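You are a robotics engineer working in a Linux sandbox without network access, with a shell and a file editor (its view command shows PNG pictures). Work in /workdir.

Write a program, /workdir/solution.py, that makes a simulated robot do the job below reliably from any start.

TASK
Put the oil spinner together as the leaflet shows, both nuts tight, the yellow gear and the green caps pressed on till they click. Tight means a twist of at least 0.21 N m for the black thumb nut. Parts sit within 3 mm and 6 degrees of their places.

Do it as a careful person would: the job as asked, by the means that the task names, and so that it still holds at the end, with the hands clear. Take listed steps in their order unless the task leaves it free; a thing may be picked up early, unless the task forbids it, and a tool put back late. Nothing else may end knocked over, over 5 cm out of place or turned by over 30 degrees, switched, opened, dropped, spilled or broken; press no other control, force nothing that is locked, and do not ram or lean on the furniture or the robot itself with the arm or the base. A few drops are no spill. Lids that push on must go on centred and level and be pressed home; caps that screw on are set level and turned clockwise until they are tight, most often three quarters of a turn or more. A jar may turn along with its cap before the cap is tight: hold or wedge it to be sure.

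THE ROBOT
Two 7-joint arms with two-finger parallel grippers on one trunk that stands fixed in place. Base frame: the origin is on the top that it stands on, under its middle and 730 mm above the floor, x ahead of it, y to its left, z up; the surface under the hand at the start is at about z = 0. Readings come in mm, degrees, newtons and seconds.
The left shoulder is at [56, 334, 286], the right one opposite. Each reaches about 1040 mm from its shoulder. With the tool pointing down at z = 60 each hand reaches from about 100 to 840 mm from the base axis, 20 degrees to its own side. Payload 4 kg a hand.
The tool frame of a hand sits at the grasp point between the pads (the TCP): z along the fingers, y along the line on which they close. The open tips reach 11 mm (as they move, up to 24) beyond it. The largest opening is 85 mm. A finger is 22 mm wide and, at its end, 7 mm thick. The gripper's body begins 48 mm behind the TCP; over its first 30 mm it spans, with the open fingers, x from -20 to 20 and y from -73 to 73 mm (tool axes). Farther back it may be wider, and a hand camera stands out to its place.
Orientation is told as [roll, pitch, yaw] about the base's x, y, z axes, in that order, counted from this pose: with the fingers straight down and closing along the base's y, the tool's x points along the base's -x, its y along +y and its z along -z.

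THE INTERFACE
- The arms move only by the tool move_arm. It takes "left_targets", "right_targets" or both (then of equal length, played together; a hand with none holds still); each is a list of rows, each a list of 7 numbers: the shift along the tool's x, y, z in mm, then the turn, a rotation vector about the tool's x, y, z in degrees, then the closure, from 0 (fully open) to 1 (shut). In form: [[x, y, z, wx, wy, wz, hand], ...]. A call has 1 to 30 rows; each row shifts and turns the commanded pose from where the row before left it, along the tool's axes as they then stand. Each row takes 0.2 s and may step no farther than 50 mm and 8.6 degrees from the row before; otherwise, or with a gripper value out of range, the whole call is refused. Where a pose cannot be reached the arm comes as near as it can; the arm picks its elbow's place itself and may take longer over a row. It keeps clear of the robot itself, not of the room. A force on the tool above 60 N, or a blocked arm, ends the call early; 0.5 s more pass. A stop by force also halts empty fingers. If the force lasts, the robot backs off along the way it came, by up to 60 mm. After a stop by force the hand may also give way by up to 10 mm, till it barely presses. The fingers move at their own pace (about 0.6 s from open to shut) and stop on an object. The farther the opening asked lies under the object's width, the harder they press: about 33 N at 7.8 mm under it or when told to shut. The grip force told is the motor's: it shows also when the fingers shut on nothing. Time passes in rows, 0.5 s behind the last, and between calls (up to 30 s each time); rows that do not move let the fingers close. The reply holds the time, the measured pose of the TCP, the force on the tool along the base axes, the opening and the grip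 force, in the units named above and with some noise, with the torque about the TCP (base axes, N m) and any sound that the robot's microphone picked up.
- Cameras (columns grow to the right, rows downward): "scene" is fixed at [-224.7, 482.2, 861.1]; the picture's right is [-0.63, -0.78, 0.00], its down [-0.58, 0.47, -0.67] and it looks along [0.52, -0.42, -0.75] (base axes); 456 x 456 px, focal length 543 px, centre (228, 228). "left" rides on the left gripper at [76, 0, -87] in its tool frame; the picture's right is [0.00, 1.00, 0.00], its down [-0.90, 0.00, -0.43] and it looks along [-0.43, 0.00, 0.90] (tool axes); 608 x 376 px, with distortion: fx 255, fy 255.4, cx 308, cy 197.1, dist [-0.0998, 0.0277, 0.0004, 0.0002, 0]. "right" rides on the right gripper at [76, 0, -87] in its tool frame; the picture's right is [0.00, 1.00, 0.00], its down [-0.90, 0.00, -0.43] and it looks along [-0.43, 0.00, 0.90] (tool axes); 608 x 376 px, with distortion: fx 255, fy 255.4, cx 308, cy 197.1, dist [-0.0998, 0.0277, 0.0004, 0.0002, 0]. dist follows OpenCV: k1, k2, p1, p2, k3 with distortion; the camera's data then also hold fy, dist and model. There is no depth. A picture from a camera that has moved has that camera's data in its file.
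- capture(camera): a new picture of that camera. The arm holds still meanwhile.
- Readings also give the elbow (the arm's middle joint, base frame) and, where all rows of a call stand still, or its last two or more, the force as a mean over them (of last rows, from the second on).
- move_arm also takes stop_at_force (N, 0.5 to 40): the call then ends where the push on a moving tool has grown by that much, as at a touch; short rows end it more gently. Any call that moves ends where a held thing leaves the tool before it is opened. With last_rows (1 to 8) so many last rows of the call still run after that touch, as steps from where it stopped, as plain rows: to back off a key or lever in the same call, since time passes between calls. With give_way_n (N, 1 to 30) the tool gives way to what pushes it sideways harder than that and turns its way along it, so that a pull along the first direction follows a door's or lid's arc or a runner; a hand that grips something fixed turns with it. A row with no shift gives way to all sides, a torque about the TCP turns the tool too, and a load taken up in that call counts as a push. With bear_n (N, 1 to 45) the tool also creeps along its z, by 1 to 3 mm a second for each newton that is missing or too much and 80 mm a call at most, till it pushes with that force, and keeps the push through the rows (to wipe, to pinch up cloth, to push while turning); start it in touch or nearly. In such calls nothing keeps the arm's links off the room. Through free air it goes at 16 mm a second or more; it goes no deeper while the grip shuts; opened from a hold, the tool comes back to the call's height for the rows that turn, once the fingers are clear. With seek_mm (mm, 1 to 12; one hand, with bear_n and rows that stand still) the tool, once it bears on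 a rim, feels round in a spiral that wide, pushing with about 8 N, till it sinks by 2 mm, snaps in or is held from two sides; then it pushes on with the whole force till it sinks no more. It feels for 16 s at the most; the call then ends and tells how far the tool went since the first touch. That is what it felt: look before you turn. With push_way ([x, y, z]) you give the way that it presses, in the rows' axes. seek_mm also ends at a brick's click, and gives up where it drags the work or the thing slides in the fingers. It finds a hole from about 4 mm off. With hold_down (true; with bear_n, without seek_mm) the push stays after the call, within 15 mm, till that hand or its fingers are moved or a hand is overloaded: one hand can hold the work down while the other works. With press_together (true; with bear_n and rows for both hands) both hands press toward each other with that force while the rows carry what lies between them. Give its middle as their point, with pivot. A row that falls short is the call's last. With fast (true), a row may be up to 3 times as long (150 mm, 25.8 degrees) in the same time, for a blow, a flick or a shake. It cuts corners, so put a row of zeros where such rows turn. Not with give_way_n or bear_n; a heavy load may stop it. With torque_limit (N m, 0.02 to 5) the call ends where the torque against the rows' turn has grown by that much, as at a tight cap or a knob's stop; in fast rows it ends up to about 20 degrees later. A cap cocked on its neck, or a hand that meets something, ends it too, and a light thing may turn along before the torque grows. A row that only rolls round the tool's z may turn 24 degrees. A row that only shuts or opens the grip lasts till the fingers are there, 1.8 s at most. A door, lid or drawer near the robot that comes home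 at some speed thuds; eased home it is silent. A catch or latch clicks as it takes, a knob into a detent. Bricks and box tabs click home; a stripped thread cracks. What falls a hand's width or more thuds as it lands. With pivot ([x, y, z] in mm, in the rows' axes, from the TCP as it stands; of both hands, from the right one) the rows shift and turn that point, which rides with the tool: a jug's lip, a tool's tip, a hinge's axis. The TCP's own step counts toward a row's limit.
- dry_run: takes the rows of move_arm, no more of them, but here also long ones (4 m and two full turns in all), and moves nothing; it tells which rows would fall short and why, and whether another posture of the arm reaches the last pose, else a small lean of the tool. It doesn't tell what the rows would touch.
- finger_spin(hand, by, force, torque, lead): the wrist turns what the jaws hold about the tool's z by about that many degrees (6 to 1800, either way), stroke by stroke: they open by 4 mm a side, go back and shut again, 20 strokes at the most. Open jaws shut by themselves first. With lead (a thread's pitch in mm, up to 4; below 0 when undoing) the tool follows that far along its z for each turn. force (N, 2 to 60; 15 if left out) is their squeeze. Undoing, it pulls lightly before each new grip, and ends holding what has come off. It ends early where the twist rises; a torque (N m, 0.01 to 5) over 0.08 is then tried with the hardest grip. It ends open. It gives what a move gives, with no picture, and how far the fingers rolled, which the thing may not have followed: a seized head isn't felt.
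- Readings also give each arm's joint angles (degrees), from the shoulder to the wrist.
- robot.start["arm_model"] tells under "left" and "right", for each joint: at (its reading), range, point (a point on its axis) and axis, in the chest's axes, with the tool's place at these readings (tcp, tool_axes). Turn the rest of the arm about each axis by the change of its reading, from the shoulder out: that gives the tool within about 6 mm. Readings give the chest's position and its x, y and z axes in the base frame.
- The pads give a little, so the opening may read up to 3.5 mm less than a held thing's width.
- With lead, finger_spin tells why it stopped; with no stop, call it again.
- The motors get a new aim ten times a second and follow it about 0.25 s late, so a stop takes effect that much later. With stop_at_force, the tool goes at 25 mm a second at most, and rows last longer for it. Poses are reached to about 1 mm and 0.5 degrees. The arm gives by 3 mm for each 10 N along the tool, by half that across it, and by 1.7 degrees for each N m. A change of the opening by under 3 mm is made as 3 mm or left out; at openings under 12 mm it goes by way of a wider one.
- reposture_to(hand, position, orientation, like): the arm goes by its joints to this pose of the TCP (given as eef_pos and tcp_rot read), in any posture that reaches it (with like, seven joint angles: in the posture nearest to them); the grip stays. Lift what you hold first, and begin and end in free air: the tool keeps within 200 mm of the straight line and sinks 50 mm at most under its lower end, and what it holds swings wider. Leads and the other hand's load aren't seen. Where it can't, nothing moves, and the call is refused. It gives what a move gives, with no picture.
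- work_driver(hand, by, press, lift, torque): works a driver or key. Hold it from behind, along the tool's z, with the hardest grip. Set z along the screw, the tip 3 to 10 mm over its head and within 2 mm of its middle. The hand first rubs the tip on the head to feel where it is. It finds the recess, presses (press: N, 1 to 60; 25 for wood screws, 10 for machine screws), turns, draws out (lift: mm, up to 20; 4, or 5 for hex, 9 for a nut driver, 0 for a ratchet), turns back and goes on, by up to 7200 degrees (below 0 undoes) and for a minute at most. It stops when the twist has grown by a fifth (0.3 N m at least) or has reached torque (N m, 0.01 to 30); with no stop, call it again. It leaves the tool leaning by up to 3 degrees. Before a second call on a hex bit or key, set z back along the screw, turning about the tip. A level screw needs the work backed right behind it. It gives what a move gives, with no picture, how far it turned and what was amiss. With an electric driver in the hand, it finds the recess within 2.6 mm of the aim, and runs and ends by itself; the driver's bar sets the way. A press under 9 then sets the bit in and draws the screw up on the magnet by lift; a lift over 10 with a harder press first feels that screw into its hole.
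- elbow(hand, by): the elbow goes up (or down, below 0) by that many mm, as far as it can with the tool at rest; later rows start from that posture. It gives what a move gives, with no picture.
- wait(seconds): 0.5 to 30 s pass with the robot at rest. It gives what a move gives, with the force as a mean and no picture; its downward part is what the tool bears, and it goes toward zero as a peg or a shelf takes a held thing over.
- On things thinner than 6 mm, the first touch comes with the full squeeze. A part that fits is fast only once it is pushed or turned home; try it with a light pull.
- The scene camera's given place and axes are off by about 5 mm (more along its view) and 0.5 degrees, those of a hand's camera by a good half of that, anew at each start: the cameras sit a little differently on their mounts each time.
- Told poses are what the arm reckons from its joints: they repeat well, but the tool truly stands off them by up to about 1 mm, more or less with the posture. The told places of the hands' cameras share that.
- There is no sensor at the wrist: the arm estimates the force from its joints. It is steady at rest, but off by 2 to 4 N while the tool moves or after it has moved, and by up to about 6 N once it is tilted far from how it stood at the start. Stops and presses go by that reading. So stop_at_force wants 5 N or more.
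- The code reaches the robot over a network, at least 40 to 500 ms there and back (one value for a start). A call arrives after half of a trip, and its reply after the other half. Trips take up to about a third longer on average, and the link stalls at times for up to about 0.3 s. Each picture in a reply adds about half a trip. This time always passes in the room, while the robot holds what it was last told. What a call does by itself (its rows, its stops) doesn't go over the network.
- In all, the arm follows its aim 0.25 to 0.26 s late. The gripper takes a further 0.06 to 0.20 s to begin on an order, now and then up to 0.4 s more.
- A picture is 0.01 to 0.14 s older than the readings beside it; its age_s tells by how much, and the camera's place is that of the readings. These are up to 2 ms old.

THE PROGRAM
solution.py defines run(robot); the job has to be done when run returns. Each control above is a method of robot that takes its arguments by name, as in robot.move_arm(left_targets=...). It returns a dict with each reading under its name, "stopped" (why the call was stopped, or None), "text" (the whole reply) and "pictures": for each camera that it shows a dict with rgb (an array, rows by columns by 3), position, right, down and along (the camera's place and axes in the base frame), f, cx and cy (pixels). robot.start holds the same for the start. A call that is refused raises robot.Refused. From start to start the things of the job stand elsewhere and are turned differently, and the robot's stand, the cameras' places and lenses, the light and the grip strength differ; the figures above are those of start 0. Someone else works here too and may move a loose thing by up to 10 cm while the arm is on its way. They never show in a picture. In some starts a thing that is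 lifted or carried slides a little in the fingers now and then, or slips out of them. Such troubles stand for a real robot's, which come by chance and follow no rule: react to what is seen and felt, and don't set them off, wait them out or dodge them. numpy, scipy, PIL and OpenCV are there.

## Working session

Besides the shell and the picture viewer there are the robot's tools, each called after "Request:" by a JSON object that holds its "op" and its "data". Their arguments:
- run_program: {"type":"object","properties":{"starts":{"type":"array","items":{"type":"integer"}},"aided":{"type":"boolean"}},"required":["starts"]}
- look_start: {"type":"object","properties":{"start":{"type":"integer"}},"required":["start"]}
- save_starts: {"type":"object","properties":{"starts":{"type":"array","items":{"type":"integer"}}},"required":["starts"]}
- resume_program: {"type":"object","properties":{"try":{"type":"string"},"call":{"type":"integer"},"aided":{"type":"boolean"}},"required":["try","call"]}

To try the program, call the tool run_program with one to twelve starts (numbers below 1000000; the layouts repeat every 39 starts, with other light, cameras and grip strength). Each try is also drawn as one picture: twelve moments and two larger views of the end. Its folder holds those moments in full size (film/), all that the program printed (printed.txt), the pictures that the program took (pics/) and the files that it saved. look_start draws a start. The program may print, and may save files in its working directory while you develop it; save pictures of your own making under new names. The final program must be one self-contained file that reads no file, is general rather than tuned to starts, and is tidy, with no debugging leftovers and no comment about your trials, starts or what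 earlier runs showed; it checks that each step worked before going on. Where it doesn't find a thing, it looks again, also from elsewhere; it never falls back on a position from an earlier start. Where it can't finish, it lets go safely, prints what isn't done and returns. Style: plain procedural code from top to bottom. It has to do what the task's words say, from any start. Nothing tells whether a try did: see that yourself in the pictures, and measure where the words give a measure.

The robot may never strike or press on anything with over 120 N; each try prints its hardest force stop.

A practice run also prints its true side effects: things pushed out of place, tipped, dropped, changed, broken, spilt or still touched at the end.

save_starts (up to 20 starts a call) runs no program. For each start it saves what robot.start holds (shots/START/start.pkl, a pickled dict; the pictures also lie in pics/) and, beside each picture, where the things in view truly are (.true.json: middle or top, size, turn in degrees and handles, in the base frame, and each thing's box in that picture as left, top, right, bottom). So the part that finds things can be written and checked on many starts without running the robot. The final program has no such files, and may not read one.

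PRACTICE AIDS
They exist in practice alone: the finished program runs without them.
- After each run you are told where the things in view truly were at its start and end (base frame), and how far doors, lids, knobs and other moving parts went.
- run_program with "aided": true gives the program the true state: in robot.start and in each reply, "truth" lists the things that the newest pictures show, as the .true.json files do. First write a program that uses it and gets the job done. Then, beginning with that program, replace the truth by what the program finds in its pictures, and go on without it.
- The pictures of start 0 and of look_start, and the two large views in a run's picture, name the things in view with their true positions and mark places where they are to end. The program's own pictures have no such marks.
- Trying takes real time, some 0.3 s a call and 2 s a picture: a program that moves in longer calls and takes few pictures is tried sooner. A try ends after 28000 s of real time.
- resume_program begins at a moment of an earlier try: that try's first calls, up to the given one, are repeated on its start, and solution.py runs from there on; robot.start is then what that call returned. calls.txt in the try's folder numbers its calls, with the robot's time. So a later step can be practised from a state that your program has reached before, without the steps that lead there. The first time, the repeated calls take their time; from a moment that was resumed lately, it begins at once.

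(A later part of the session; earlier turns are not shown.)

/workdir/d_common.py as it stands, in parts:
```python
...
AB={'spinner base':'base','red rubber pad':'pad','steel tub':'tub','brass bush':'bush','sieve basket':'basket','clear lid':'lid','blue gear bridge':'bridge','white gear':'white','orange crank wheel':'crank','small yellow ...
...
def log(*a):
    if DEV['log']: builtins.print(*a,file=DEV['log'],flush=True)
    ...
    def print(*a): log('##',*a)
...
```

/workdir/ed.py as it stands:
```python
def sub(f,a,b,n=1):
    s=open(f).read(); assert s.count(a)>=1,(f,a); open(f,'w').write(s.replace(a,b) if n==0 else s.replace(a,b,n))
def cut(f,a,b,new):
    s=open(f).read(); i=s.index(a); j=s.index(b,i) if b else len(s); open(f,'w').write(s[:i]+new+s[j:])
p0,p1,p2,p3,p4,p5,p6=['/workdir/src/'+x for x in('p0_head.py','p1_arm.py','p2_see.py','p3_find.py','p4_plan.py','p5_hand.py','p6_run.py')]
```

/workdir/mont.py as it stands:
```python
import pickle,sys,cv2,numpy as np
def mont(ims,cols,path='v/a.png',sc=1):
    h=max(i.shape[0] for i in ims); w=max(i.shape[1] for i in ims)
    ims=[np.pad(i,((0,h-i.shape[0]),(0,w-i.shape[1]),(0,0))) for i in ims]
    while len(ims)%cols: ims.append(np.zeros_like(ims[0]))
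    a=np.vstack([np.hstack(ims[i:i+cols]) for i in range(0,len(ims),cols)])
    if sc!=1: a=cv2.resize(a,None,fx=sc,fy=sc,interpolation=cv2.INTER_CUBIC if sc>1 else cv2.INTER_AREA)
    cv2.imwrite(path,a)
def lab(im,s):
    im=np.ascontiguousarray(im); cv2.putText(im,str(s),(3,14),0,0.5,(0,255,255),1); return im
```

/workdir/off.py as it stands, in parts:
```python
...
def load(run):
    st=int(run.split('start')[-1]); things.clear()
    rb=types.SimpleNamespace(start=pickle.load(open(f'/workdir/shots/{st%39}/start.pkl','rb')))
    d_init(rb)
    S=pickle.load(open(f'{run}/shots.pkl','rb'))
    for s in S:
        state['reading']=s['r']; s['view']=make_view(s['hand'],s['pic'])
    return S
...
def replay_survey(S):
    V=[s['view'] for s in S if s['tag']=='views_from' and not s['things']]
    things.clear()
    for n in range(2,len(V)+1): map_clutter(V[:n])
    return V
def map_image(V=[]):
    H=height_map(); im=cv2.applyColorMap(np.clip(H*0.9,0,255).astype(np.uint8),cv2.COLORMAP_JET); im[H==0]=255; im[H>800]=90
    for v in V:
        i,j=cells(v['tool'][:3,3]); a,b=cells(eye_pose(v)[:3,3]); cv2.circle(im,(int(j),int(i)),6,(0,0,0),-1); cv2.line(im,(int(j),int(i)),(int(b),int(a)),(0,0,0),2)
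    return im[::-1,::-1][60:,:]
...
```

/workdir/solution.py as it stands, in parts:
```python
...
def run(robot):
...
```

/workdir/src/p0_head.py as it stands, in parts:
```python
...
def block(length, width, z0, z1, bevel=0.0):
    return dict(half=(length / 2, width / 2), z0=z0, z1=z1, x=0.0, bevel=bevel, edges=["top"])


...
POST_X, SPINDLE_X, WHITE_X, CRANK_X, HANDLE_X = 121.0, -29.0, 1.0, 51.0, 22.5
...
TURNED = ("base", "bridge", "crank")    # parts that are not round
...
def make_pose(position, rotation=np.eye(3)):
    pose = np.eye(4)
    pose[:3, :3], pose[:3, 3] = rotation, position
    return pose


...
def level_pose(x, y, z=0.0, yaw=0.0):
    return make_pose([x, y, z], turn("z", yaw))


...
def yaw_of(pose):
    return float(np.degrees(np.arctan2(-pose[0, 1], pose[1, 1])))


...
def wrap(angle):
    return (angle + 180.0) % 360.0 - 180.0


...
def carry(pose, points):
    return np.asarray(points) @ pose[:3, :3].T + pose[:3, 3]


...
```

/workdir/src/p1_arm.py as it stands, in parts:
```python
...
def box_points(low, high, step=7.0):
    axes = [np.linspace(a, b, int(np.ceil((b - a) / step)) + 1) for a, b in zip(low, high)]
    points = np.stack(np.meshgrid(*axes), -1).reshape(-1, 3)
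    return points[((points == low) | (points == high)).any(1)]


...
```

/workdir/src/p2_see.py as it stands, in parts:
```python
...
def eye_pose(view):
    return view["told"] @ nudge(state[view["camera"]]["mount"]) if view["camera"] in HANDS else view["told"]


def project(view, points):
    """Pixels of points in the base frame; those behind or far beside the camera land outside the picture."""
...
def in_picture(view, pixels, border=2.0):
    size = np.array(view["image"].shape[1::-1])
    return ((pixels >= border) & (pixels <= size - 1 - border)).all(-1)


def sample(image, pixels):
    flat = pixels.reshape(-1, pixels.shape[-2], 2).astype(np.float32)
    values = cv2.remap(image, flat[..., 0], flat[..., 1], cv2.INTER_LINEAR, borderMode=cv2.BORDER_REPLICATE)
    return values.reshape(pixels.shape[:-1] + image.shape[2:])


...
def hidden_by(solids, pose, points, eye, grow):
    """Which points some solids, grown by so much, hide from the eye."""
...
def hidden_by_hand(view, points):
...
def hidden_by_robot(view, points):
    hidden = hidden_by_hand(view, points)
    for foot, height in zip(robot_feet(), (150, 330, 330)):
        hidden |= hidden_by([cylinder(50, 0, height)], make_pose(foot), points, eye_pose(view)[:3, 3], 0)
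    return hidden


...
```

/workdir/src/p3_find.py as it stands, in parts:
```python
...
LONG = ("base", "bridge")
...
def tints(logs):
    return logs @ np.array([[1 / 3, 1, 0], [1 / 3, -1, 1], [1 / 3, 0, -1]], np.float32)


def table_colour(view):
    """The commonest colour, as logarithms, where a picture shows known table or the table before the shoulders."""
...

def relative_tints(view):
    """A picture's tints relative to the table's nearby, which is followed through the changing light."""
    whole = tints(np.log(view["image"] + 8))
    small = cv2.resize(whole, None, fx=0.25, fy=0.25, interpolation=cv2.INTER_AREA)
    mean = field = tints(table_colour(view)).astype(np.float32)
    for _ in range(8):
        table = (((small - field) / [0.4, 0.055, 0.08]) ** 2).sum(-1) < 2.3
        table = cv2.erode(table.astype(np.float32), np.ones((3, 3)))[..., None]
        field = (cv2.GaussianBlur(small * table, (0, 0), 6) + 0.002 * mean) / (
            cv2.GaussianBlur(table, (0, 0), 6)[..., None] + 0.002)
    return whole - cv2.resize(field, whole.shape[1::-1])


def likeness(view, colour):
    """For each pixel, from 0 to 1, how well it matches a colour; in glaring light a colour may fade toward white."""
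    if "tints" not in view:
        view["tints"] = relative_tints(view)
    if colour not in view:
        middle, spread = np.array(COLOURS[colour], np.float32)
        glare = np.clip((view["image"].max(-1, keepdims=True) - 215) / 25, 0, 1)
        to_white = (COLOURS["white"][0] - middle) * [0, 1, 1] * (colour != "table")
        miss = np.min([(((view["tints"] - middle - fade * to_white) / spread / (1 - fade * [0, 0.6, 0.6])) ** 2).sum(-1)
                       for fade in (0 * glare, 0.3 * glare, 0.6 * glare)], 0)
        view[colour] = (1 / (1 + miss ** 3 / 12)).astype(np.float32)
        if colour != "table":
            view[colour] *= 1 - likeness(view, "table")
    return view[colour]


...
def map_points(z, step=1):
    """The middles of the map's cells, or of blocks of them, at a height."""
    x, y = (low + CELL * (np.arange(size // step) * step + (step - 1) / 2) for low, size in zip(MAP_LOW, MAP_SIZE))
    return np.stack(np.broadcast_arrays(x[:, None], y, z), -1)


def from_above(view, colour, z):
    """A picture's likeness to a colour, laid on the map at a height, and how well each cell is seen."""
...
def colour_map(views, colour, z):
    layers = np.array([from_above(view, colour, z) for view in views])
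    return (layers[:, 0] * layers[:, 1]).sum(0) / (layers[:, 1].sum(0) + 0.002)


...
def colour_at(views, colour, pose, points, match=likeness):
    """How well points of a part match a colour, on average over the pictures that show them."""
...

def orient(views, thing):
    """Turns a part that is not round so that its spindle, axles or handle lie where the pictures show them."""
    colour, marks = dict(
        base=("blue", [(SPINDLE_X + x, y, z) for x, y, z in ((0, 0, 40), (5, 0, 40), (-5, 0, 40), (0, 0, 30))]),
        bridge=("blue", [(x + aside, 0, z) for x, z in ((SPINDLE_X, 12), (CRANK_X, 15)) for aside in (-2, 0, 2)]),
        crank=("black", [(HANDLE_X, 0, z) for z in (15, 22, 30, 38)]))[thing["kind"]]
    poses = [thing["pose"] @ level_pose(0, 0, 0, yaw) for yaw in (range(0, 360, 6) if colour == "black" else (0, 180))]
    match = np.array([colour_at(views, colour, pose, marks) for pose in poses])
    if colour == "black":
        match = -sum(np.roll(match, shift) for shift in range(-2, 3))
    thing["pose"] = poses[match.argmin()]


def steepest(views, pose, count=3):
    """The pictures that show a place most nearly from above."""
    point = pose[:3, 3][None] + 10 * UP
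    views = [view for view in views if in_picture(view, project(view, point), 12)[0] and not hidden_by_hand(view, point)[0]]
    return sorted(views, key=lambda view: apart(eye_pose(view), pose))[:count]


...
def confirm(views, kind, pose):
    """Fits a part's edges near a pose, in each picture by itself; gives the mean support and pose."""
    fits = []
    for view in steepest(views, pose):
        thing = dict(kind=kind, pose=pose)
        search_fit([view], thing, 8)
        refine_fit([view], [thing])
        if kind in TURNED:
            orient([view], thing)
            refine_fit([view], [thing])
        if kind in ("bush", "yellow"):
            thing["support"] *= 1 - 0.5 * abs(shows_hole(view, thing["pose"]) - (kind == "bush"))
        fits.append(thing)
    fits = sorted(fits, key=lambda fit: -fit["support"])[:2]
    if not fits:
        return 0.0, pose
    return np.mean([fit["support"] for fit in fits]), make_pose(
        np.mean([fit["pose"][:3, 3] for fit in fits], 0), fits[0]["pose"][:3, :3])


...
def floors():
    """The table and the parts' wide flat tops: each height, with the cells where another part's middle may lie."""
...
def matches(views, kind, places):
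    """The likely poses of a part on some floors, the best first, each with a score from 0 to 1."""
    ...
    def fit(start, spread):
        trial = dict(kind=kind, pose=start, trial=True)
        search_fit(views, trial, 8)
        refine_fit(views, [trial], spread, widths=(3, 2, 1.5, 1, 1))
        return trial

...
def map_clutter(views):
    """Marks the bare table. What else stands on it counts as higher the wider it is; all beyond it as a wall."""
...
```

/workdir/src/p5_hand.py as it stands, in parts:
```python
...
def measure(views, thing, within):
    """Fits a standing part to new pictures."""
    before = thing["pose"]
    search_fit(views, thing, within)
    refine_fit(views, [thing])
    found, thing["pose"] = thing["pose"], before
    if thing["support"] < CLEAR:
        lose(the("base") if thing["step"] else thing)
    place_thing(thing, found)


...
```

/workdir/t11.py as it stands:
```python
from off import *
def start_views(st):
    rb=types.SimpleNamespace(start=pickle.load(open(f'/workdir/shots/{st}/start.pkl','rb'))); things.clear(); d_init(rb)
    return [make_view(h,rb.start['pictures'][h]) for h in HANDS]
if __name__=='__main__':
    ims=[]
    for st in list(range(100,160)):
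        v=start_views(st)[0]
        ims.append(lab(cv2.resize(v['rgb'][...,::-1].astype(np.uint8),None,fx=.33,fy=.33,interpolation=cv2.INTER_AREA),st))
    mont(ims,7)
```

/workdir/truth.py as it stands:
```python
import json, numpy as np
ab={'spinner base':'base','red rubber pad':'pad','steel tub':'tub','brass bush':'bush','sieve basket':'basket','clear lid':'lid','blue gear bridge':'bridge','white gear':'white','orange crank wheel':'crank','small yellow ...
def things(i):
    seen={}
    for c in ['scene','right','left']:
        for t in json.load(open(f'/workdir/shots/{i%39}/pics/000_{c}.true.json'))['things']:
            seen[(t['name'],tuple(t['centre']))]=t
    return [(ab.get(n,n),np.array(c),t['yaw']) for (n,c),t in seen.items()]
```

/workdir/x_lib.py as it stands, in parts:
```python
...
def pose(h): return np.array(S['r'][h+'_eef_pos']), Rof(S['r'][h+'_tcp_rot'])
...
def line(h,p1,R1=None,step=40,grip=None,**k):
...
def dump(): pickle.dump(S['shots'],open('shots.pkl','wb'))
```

```bash
cd /workdir && cat > t12.py <<'E'
# table mask test on start pictures
from t11 import *
import off, json
def layout(st):
    seen={}
    for k in [st%39]+[s for s in range(100,160) if s%39==st%39]:
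        for c in ['scene','right','left']:
            for t in json.load(open(f'/workdir/shots/{k}/pics/000_{c}.true.json'))['things']: seen[(t['name'],tuple(t['centre']))]=t
    return list(seen.values())
def masks(st,v):
    T=layout(st); lf=[t for t in T if t['name']=='leaflet'][0]; lx,ly=lf['centre'][:2]
    P=map_points(0,3).reshape(-1,3); dx=lx-634
    X,Y=P[:,0],P[:,1]
    pos=(X>-60+dx)&(X<690+dx)&(Y<ly+460)&(Y>ly-400)
    neg=(X>-60+dx)&(X<900+dx)&(Y>ly+580)&(Y<ly+800)
    px=project(v,P); eye=eye_pose(v)[:3,3]
    ok=in_picture(v,px,3)&(np.hypot(*(P-eye)[:,:2].T)<1.4*eye[2]); ok[ok]=~hidden_by_robot(v,P[ok])
    for t in T:
        ok[ok]=~hidden_by([block(t['size'][0],t['size'][1],0,t['foot_top_z'][1])],level_pose(*t['centre'][:2],0,t['yaw']),P[ok],eye,10)
    return px[ok&pos],px[ok&neg]
if __name__=='__main__':
    try: M=pickle.load(open('v/masks.pkl','rb'))
    except Exception: M={}
    R=[]
    for st in list(range(39))+list(range(100,160)):
        for v in start_views(st):
            k=(st,v['camera'])
            if k not in M: M[k]=masks(st,v)
            L=likeness(v,'table'); p,n=[(sample(L,a[None])[0]>0.5).mean() if len(a)>30 else np.nan for a in M[k]]
            R.append((k,p,n,cv2.resize(np.hstack([v['rgb'][...,::-1].astype(np.uint8),cv2.cvtColor((L*255).astype(np.uint8),8)]),None,fx=.37,fy=.37,interpolation=cv2.INTER_AREA)))
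    pickle.dump(M,open('v/masks.pkl','wb'))
    A=sorted([r for r in R if r[1]==r[1]],key=lambda r:r[1]); B=sorted([r for r in R if r[2]==r[2]],key=lambda r:-r[2])
    print('recall',np.mean([r[1] for r in A]),[(r[0][0],r[0][1][0],round(float(r[1]),2)) for r in A[:20]]); print('wall',np.mean([r[2] for r in B]),[(r[0][0],r[0][1][0],round(float(r[2]),2)) for r in B[:10]])
    mont([lab(r[3],r[0]) for r in A[:12]+B[:6]],3)
E
time python3 t12.py
```

```text
Traceback (most recent call last):
  File "/workdir/t12.py", line 28, in <module>
    if k not in M: M[k]=masks(st,v)
                        ~~~~~^^^^^^
  File "/workdir/t12.py", line 11, in masks
    T=layout(st); lf=[t for t in T if t['name']=='leaflet'][0]; lx,ly=lf['centre'][:2]
                     ~~~~~~~~~~~~~~~~~~~~~~~~~~~~~~~~~~~~~~^^^
IndexError: list index out of range

real	0m2.799s
user	0m2.735s
sys	0m0.225s
```

View /workdir/v/a.png

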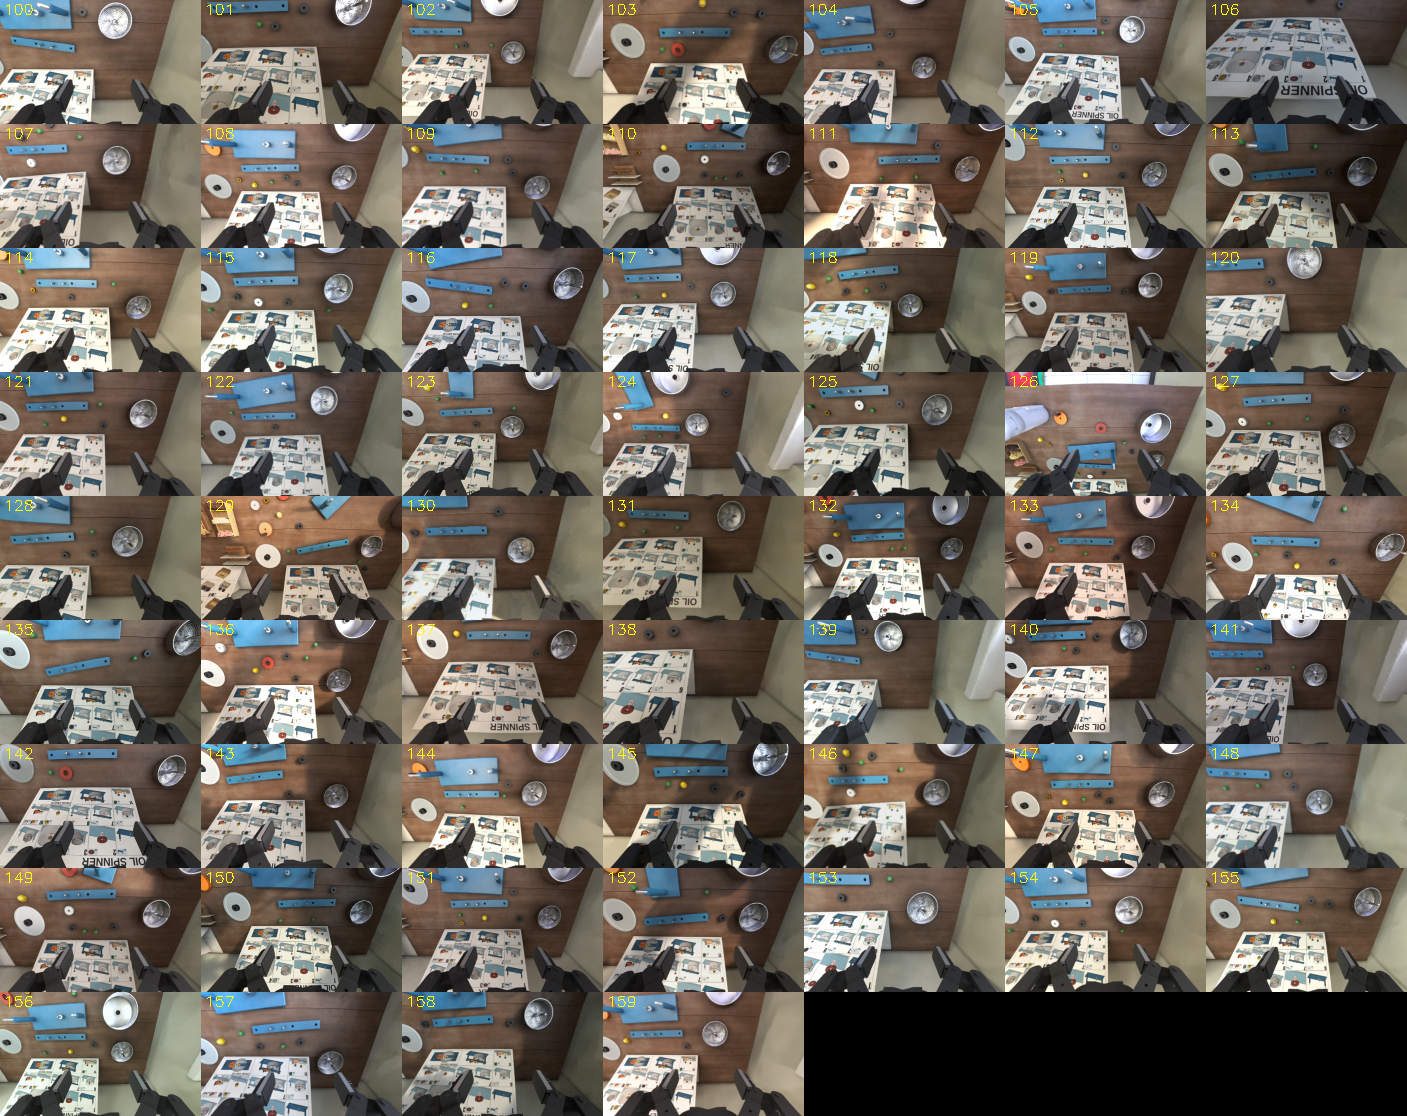

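```bash
cd /workdir && python3 - <<'E'
from ed import *
sub('t12.py',"T=layout(st); lf=","T=layout(st)\n    if not any(t['name']=='leaflet' for t in T): return np.zeros((0,2)),np.zeros((0,2))\n    lf=")
E
time python3 t12.py
```

```text
recall 0.989854323017101 [(24, 'l', 0.46), (146, 'l', 0.75), (24, 'r', 0.89), (105, 'l', 0.91), (124, 'r', 0.92), (149, 'r', 0.93), (106, 'r', 0.93), (122, 'l', 0.95), (5, 'l', 0.96), (130, 'r', 0.97), (30, 'r', 0.98), (136, 'l', 0.98), (4, 'r', 0.98), (140, 'r', 0.98), (25, 'r', 0.98), (146, 'r', 0.98), (30, 'l', 0.98), (115, 'r', 0.98), (4, 'l', 0.98), (3, 'r', 0.98)]
wall 0.012658227848101266 [(105, 'l', 1.0), (0, 'l', 0.0), (1, 'l', 0.0), (2, 'l', 0.0), (3, 'l', 0.0), (4, 'l', 0.0), (5, 'l', 0.0), (6, 'l', 0.0), (7, 'l', 0.0), (8, 'l', 0.0)]
real	0m25.218s
user	0m23.677s
sys	0m1.729s
```

View /workdir/v/a.png

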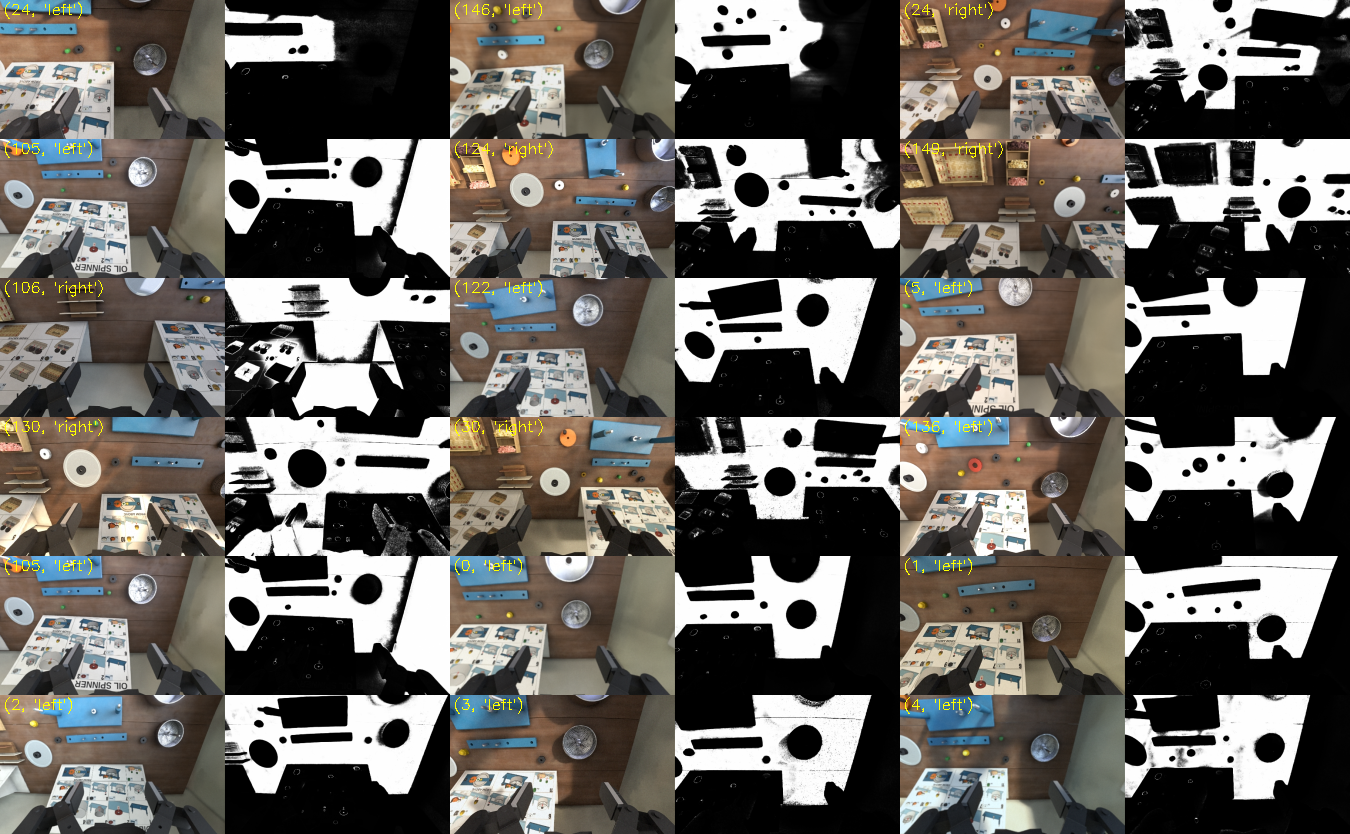

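```bash
cd /workdir && cat > t13.py <<'E'
from t11 import *
M=pickle.load(open('v/masks.pkl','rb'))
W=700; ims=[np.full((500,W,3),255,np.uint8) for _ in range(2)]
def put(im,x,y,c):
    for a,b in zip(x,y): cv2.circle(im,(int(a),int(b)),1,c,-1)
rng=np.random.default_rng(0)
for st in list(range(39))+list(range(100,160)):
    for v in start_views(st):
        T=tints(np.log(cv2.blur(v['image'],(5,5))+8))-tints(table_colour(v)).astype(np.float32)
        for a,c in zip(M[st,v['camera']],((0,0,200),(0,160,0))):
            if len(a)>30:
                t=sample(T,a[rng.choice(len(a),100)][None])[0]
                if st in(105,106) and c[1]: c=(255,0,0)
                put(ims[0],400+t[:,0]*250,150-t[:,1]*900,c); put(ims[1],400+t[:,2]*1200,150-t[:,1]*900,c)
for im,sx in zip(ims,(250,1200)):
    for y in (0.1,0,-0.1,-0.2,-0.3): cv2.line(im,(0,int(150-y*900)),(W,int(150-y*900)),(150,150,150)); cv2.putText(im,str(y),(2,int(150-y*900)),0,.4,(0,0,0))
    for x in ((-1,-.5,0,.5,1) if sx==250 else (-.2,-.1,0,.1,.2)): cv2.line(im,(int(400+x*sx),0),(int(400+x*sx),500),(150,150,150)); cv2.putText(im,str(x),(int(400+x*sx),495),0,.4,(0,0,0))
mont(ims,2)
E
python3 t13.py
```

```text
(no output)
```

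View /workdir/v/a.png

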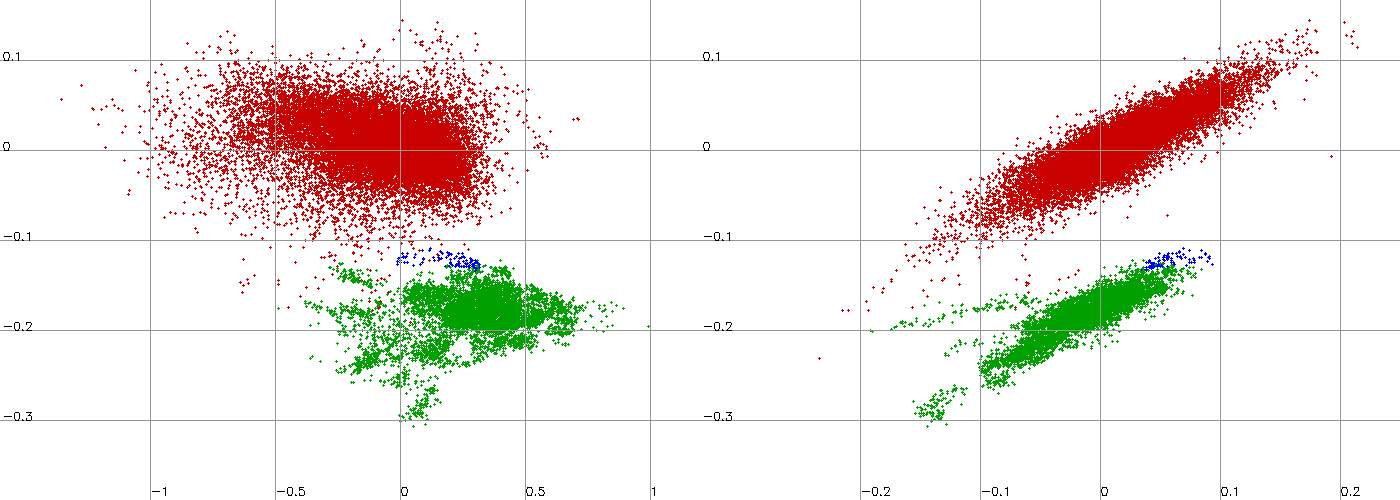

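```bash
cd /workdir && cp -r src src_old4 && cat > reg.py <<'E'
# survey regression: replays the survey pictures of runs and locates all parts
from off import *
import time,resource
def one(run):
    S=load(run); n0=([s['n'] for s in S if s['things']]+[1e9])[0]
    S0=[s for s in S if s['n']<n0]; V=[s['view'] for s in S0]; del S
    things.clear(); map_clutter(V[:2]); map_clutter(V[:5]); map_clutter(V)
    TT={}
    for s in S0:
        for t in s['truth']: TT[t['name'],tuple(t['centre'])]=t
    out=[]; sc=[]
    for kind in FACES:
        for _ in range(COUNT[kind]):
            m=matches(V,kind,floors()[:1])+[(0.0,level_pose(300,0))]*2; score,pose=m[0]
            things.append(dict(kind=kind,pose=pose,step=None,lost=score<SURE,fast=False))
            c=[t for t in TT.values() if AB.get(t['name'])==kind]
            t=min(c,key=lambda t:np.hypot(*(t['centre'][:2]-pose[:2,3]))); e=np.hypot(*(t['centre'][:2]-pose[:2,3])); dy=abs(wrap(t['yaw']-yaw_of(pose))) if kind in TURNED else 0
            sc.append(score)
            if score<0.45 or e>9 or dy>15: out.append(f'{kind} {score:.2f} e{e:.0f} y{dy:.0f}')
    map_clutter(V)
    print(run[5:],len(V),'mean %.2f'%np.mean(sc),'table %d'%(state['table'].sum()*4/1000),out,flush=True)
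    return lab(cv2.resize(map_image(V),None,fx=.24,fy=.24,interpolation=cv2.INTER_AREA),run[5:])
runs={}
for r in sorted(glob.glob('runs/02[3-9]_*')+glob.glob('runs/0[3-9]?_*')):
    if os.path.exists(r+'/shots.pkl') and os.path.getsize(r+'/shots.pkl')>2e7 and open(r+'/log.txt').read(6)=='LOCATE': runs[int(r.split('start')[1])]=r
runs=[runs[k] for k in sorted(runs)]
if len(sys.argv)>2: runs=[r for r in runs if r.split('start')[1] in sys.argv[2:]]
else: runs=runs[int(sys.argv[1])::2]
mont([one(r) for r in runs],5,f'v/reg{sys.argv[1]}.png'); print('rss',resource.getrusage(0).ru_maxrss/1e3)
E
(time (OMP_NUM_THREADS=1 python3 reg.py 0 > v/old0.txt 2>&1 & OMP_NUM_THREADS=1 python3 reg.py 1 > v/old1.txt 2>&1; wait)); cat v/old0.txt v/old1.txt; cp v/reg0.png v/old0.png; cp v/reg1.png v/old1.png
```

```text
025_start0 14 mean 0.75 table 776 []
023_start3 16 mean 0.63 table 927 []
026_start6 13 mean 0.76 table 730 []
023_start8 14 mean 0.72 table 796 []
027_start10 15 mean 0.76 table 799 []
027_start12 17 mean 0.81 table 1051 []
028_start14 14 mean 0.67 table 857 []
028_start16 16 mean 0.77 table 864 []
028_start18 14 mean 0.77 table 838 []
028_start20 14 mean 0.70 table 822 []
029_start23 17 mean 0.63 table 925 ['tub 0.36 e12 y0', 'cap 0.38 e4 y0']
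029_start25 12 mean 0.71 table 791 ['base 0.74 e2 y179']
029_start27 15 mean 0.78 table 892 []
029_start29 13 mean 0.67 table 801 ['tub 0.69 e10 y0', 'cap 0.42 e1 y0', 'cap 0.41 e3 y0']
024_start40 17 mean 0.79 table 939 []
024_start47 14 mean 0.76 table 782 ['base 0.67 e5 y180']
rss 1540.436
025_start1 17 mean 0.77 table 929 []
026_start5 18 mean 0.66 table 936 ['cap 0.44 e4 y0']
027_start7 17 mean 0.76 table 918 []
023_start9 17 mean 0.72 table 1078 []
028_start11 17 mean 0.66 table 1013 []
027_start13 18 mean 0.71 table 875 []
028_start15 16 mean 0.77 table 891 []
028_start17 14 mean 0.76 table 792 []
028_start19 13 mean 0.72 table 839 []
029_start21 14 mean 0.69 table 841 ['tub 0.35 e7 y0']
029_start24 14 mean 0.46 table 657 ['base 0.54 e3 y180', 'basket 0.10 e883 y0', 'tub 0.16 e494 y0', 'yellow 0.38 e3 y0', 'nut 0.35 e5 y0', 'cap 0.18 e513 y0']
029_start26 15 mean 0.69 table 922 []
027_start28 13 mean 0.78 table 779 []
026_start39 14 mean 0.67 table 760 []
024_start41 14 mean 0.74 table 806 []
rss 2491.332
real	4m52.399s
user	9m5.756s
sys	0m22.210s
```

```bash
cd /workdir && python3 - <<'E'
from ed import *
cut(p3,'def relative_tints(view):','def likeness(view','''def relative_tints(view):
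    """A picture's tints relative to the table's nearby. Shade darkens the table, and cools both of its ratios alike."""
    whole = tints(np.log(view["image"] + 8))
    small = cv2.resize(whole, None, fx=0.25, fy=0.25, interpolation=cv2.INTER_AREA)
    field = tints(table_colour(view)).astype(np.float32)
    light, redness, warmth = np.moveaxis(small - field, -1, 0)
    table = ((light + 0.3) / 1.0) ** 4 + ((redness - 0.65 * warmth) / 0.06) ** 2 + ((warmth - 0.02) / 0.2) ** 4 < 1
    table = cv2.erode(table.astype(np.float32), np.ones((3, 3)))[..., None]
    for blur, inertia in ((10, 0.002), (3, 0.05)):
        field = (cv2.GaussianBlur(small * table, (0, 0), blur) + inertia * field) / (
            cv2.GaussianBlur(table, (0, 0), blur)[..., None] + inertia)
    return whole - cv2.resize(field, whole.shape[1::-1])


''')
cut(p3,'def orient(views, thing):','def steepest(','''def turned_to_handle(view, pose):
    """The crank wheel's pose, turned so that its black handle lies where the picture shows it."""
    poses = [pose @ level_pose(0, 0, 0, yaw) for yaw in range(0, 360, 6)]
    match = np.array([colour_at([view], "black", turned, [(HANDLE_X, 0, z) for z in (15, 22, 30, 38)]) for turned in poses])
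    return poses[sum(np.roll(match, shift) for shift in range(-2, 3)).argmax()]


def right_way_round(views, kind, pose):
    """A long part's pose or its reverse: whichever has the spindle, or the outer axle, where the plain blue is broken."""
    x, z = (SPINDLE_X, 40) if kind == "base" else (CRANK_X, 16)
    poses = [pose, pose @ level_pose(0, 0, 0, 180)]
    points = np.array([carry(either, box_points((x - 8, -7, z), (x + 8, 7, z), 1.5)) for either in poses])
    spread = np.zeros(2)
    for view in views:
        pixels = project(view, points)
        if in_picture(view, pixels).all() and not hidden_by_hand(view, np.vstack(points)).any():
            spread += np.log(sample(view["image"], pixels) + 8).std(1).sum(1)
    return poses[spread.argmax()]


''')
sub(p3,'''        if kind in TURNED:
            orient([view], thing)
''','''        if kind == "crank":
            thing["pose"] = turned_to_handle(view, thing["pose"])
''')
sub(p3,'''    return np.mean([fit["support"] for fit in fits]), make_pose(
        np.mean([fit["pose"][:3, 3] for fit in fits], 0), fits[0]["pose"][:3, :3])
''','''    pose = make_pose(np.mean([fit["pose"][:3, 3] for fit in fits], 0), fits[0]["pose"][:3, :3])
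    if kind in LONG:
        pose = right_way_round(steepest(views, pose, 4), kind, pose)
    return np.mean([fit["support"] for fit in fits]), pose
''')
sub(p5,'''    found, thing["pose"] = thing["pose"], before
''','''    found, thing["pose"] = thing["pose"], before
    if thing["kind"] in LONG and not any(part["step"] and thing["kind"] in ("base", part["kind"]) for part in things):
        found = right_way_round(views, thing["kind"], found)
''')
sub(p3,'''    layers = np.array([from_above(view, colour, z) for view in views])
    return (layers[:, 0] * layers[:, 1]).sum(0) / (layers[:, 1].sum(0) + 0.002)
''','''    total, weights = 0, 0.002
    for view in views:
        match, weight = from_above(view, colour, z)
        total, weights = total + match * weight, weights + weight
    return total / weights
''')
E
python3 t12.py
```

```text
recall 0.997034311487939 [(149, 'r', 0.93), (124, 'r', 0.94), (122, 'l', 0.95), (5, 'l', 0.96), (110, 'l', 0.97), (25, 'r', 0.98), (3, 'r', 0.98), (130, 'r', 0.98), (108, 'r', 0.99), (34, 'r', 0.99), (123, 'l', 0.99), (134, 'r', 0.99), (37, 'l', 0.99), (24, 'r', 0.99), (19, 'l', 0.99), (134, 'l', 0.99), (159, 'r', 0.99), (127, 'l', 0.99), (34, 'l', 0.99), (154, 'l', 0.99)]
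wall 0.0 [(0, 'l', 0.0), (1, 'l', 0.0), (2, 'l', 0.0), (3, 'l', 0.0), (4, 'l', 0.0), (5, 'l', 0.0), (6, 'l', 0.0), (7, 'l', 0.0), (8, 'l', 0.0), (10, 'l', 0.0)]
```

View /workdir/v/a.png

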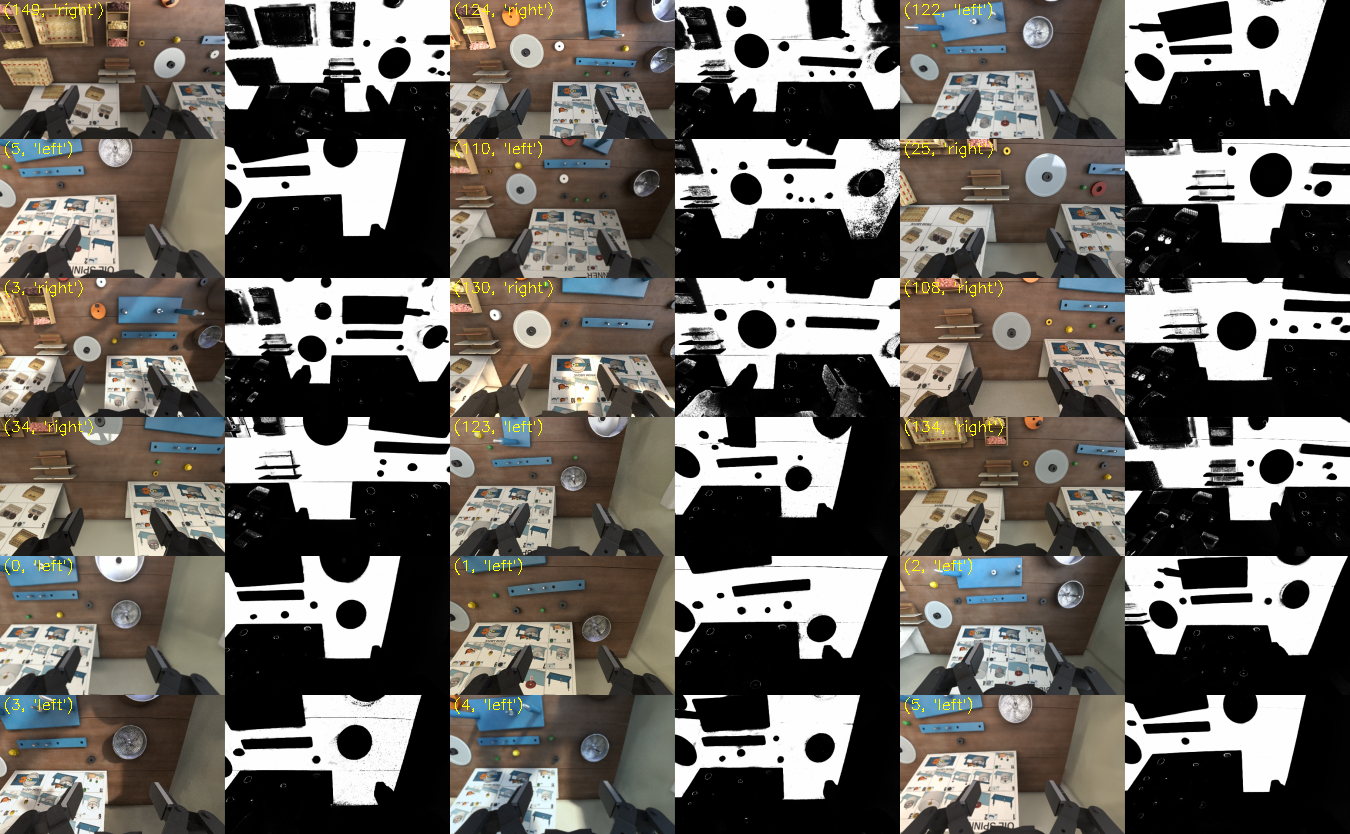

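```bash
cd /workdir && (OMP_NUM_THREADS=1 python3 reg.py 0 > v/new0.txt 2>&1 & OMP_NUM_THREADS=1 python3 reg.py 1 > v/new1.txt 2>&1; wait); cat v/new0.txt v/new1.txt; python3 - <<'E'
from mont import *
mont([cv2.imread('v/reg0.png'),cv2.imread('v/reg1.png')],1)
E
```

```text
025_start0 14 mean 0.74 table 778 []
023_start3 16 mean 0.64 table 915 []
026_start6 13 mean 0.77 table 723 []
023_start8 14 mean 0.73 table 803 []
027_start10 15 mean 0.76 table 805 []
027_start12 17 mean 0.81 table 1061 []
028_start14 14 mean 0.68 table 860 []
028_start16 16 mean 0.79 table 854 []
028_start18 14 mean 0.76 table 820 []
028_start20 14 mean 0.70 table 832 []
029_start23 17 mean 0.63 table 930 ['base 0.41 e5 y1', 'tub 0.40 e13 y0', 'cap 0.38 e4 y0']
029_start25 12 mean 0.72 table 796 []
029_start27 15 mean 0.79 table 897 []
029_start29 13 mean 0.66 table 805 ['tub 0.69 e10 y0', 'cap 0.42 e1 y0', 'cap 0.41 e3 y0']
024_start40 17 mean 0.79 table 949 []
024_start47 14 mean 0.77 table 782 []
rss 1541.268
025_start1 17 mean 0.78 table 907 []
026_start5 18 mean 0.65 table 944 ['cap 0.44 e4 y0']
027_start7 17 mean 0.76 table 934 []
023_start9 17 mean 0.62 table 901 ['basket 0.11 e305 y0', 'tub 0.10 e484 y0']
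028_start11 17 mean 0.65 table 1030 ['base 0.41 e6 y0']
027_start13 18 mean 0.71 table 859 []
028_start15 16 mean 0.76 table 841 []
028_start17 14 mean 0.76 table 786 []
028_start19 13 mean 0.72 table 846 []
029_start21 14 mean 0.69 table 759 ['base 0.44 e1 y1', 'tub 0.37 e7 y0']
029_start24 14 mean 0.58 table 838 ['tub 0.34 e2 y0', 'yellow 0.39 e3 y0']
029_start26 15 mean 0.70 table 925 []
027_start28 13 mean 0.77 table 784 []
026_start39 14 mean 0.65 table 747 ['nut 0.38 e1 y0']
024_start41 14 mean 0.74 table 794 []
rss 2490.952
```

View /workdir/v/a.png

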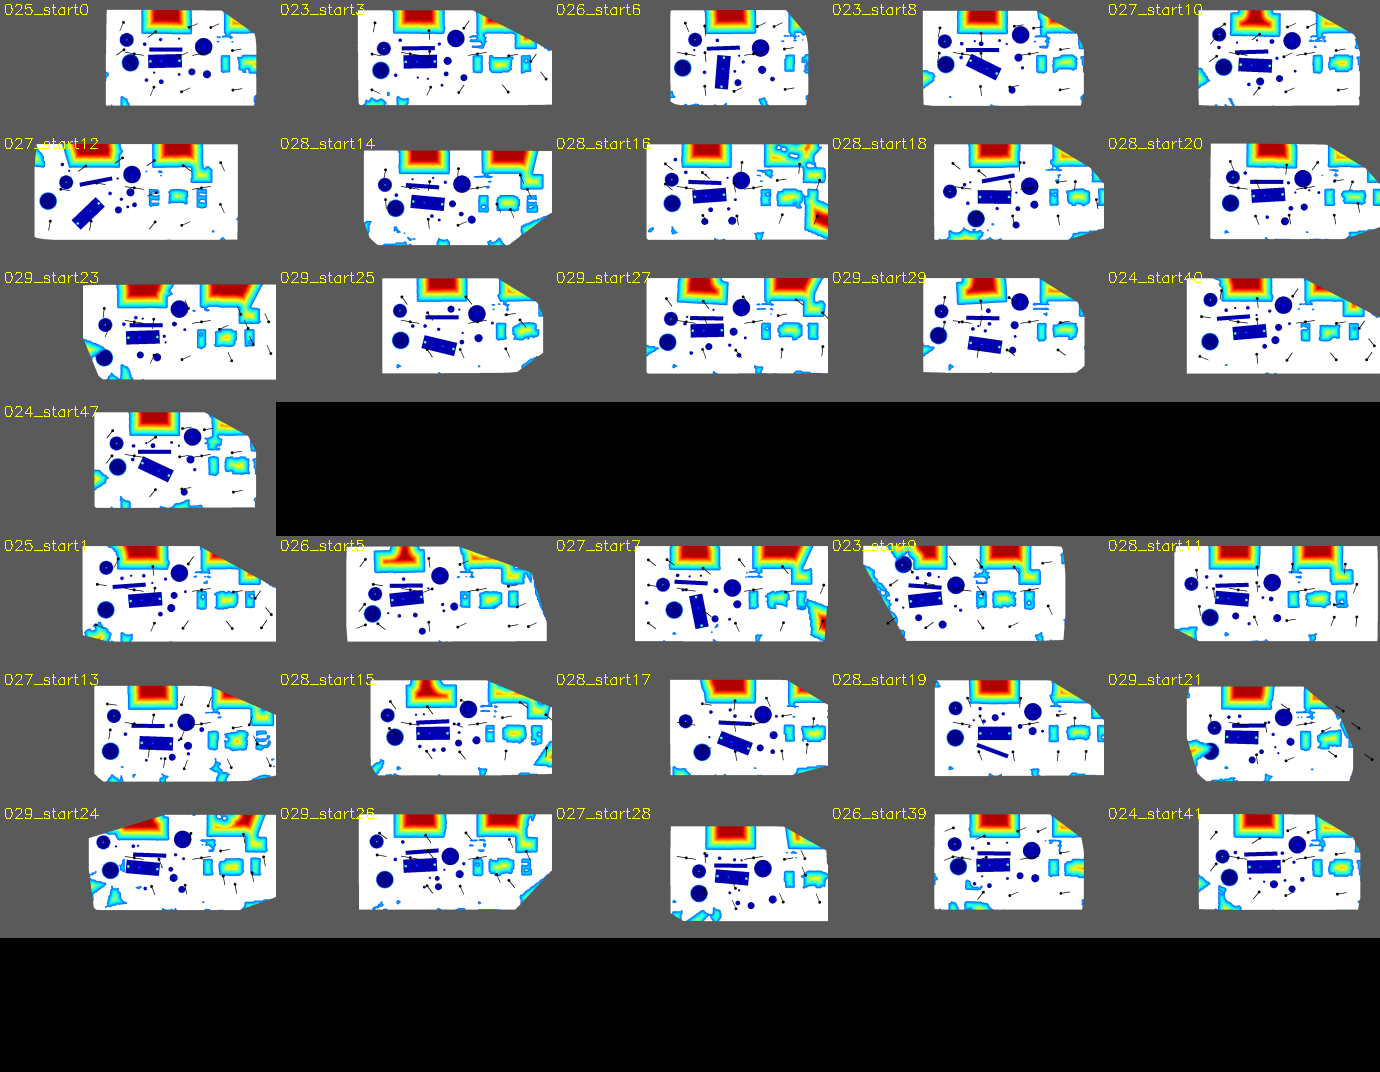

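```bash
cd /workdir && cat > t10.py <<'E'
from off import *
ims=[]
for run,idx in (('runs/023_start9',(0,1,2,3,4,5)),('runs/029_start21',(-4,-3,-2,-1)),('runs/029_start23',(0,2))):
    S=load(run); n0=[s['n'] for s in S if s['things']][0]; S=[s for s in S if s['n']<n0]; V=replay_survey(S)
    for i in idx:
        v=V[i]; L=likeness(v,'table'); print(run,i,np.exp(table_colour(v)))
        ims.append(lab(cv2.resize(np.hstack([v['rgb'][...,::-1].astype(np.uint8),cv2.cvtColor((L*255).astype(np.uint8),8)]),None,fx=.38,fy=.38,interpolation=cv2.INTER_AREA),(run[-2:],i)))
mont(ims,3)
E
python3 t10.py
```

```text
runs/023_start9 0 [135.08  99.87  79.68]
runs/023_start9 1 [139.36 104.62  84.52]
runs/023_start9 2 [118.74  89.73  73.97]
runs/023_start9 3 [97.8  73.   58.97]
runs/023_start9 4 [80.86 61.91 52.63]
runs/023_start9 5 [113.43  88.44  77.99]
runs/029_start21 -4 [127.76  92.69  73.79]
runs/029_start21 -3 [110.44  80.41  63.92]
runs/029_start21 -2 [111.9   81.79  65.19]
runs/029_start21 -1 [106.55  78.05  63.03]
runs/029_start23 0 [120.42 102.79  90.12]
runs/029_start23 2 [110.19  92.99  80.25]
```

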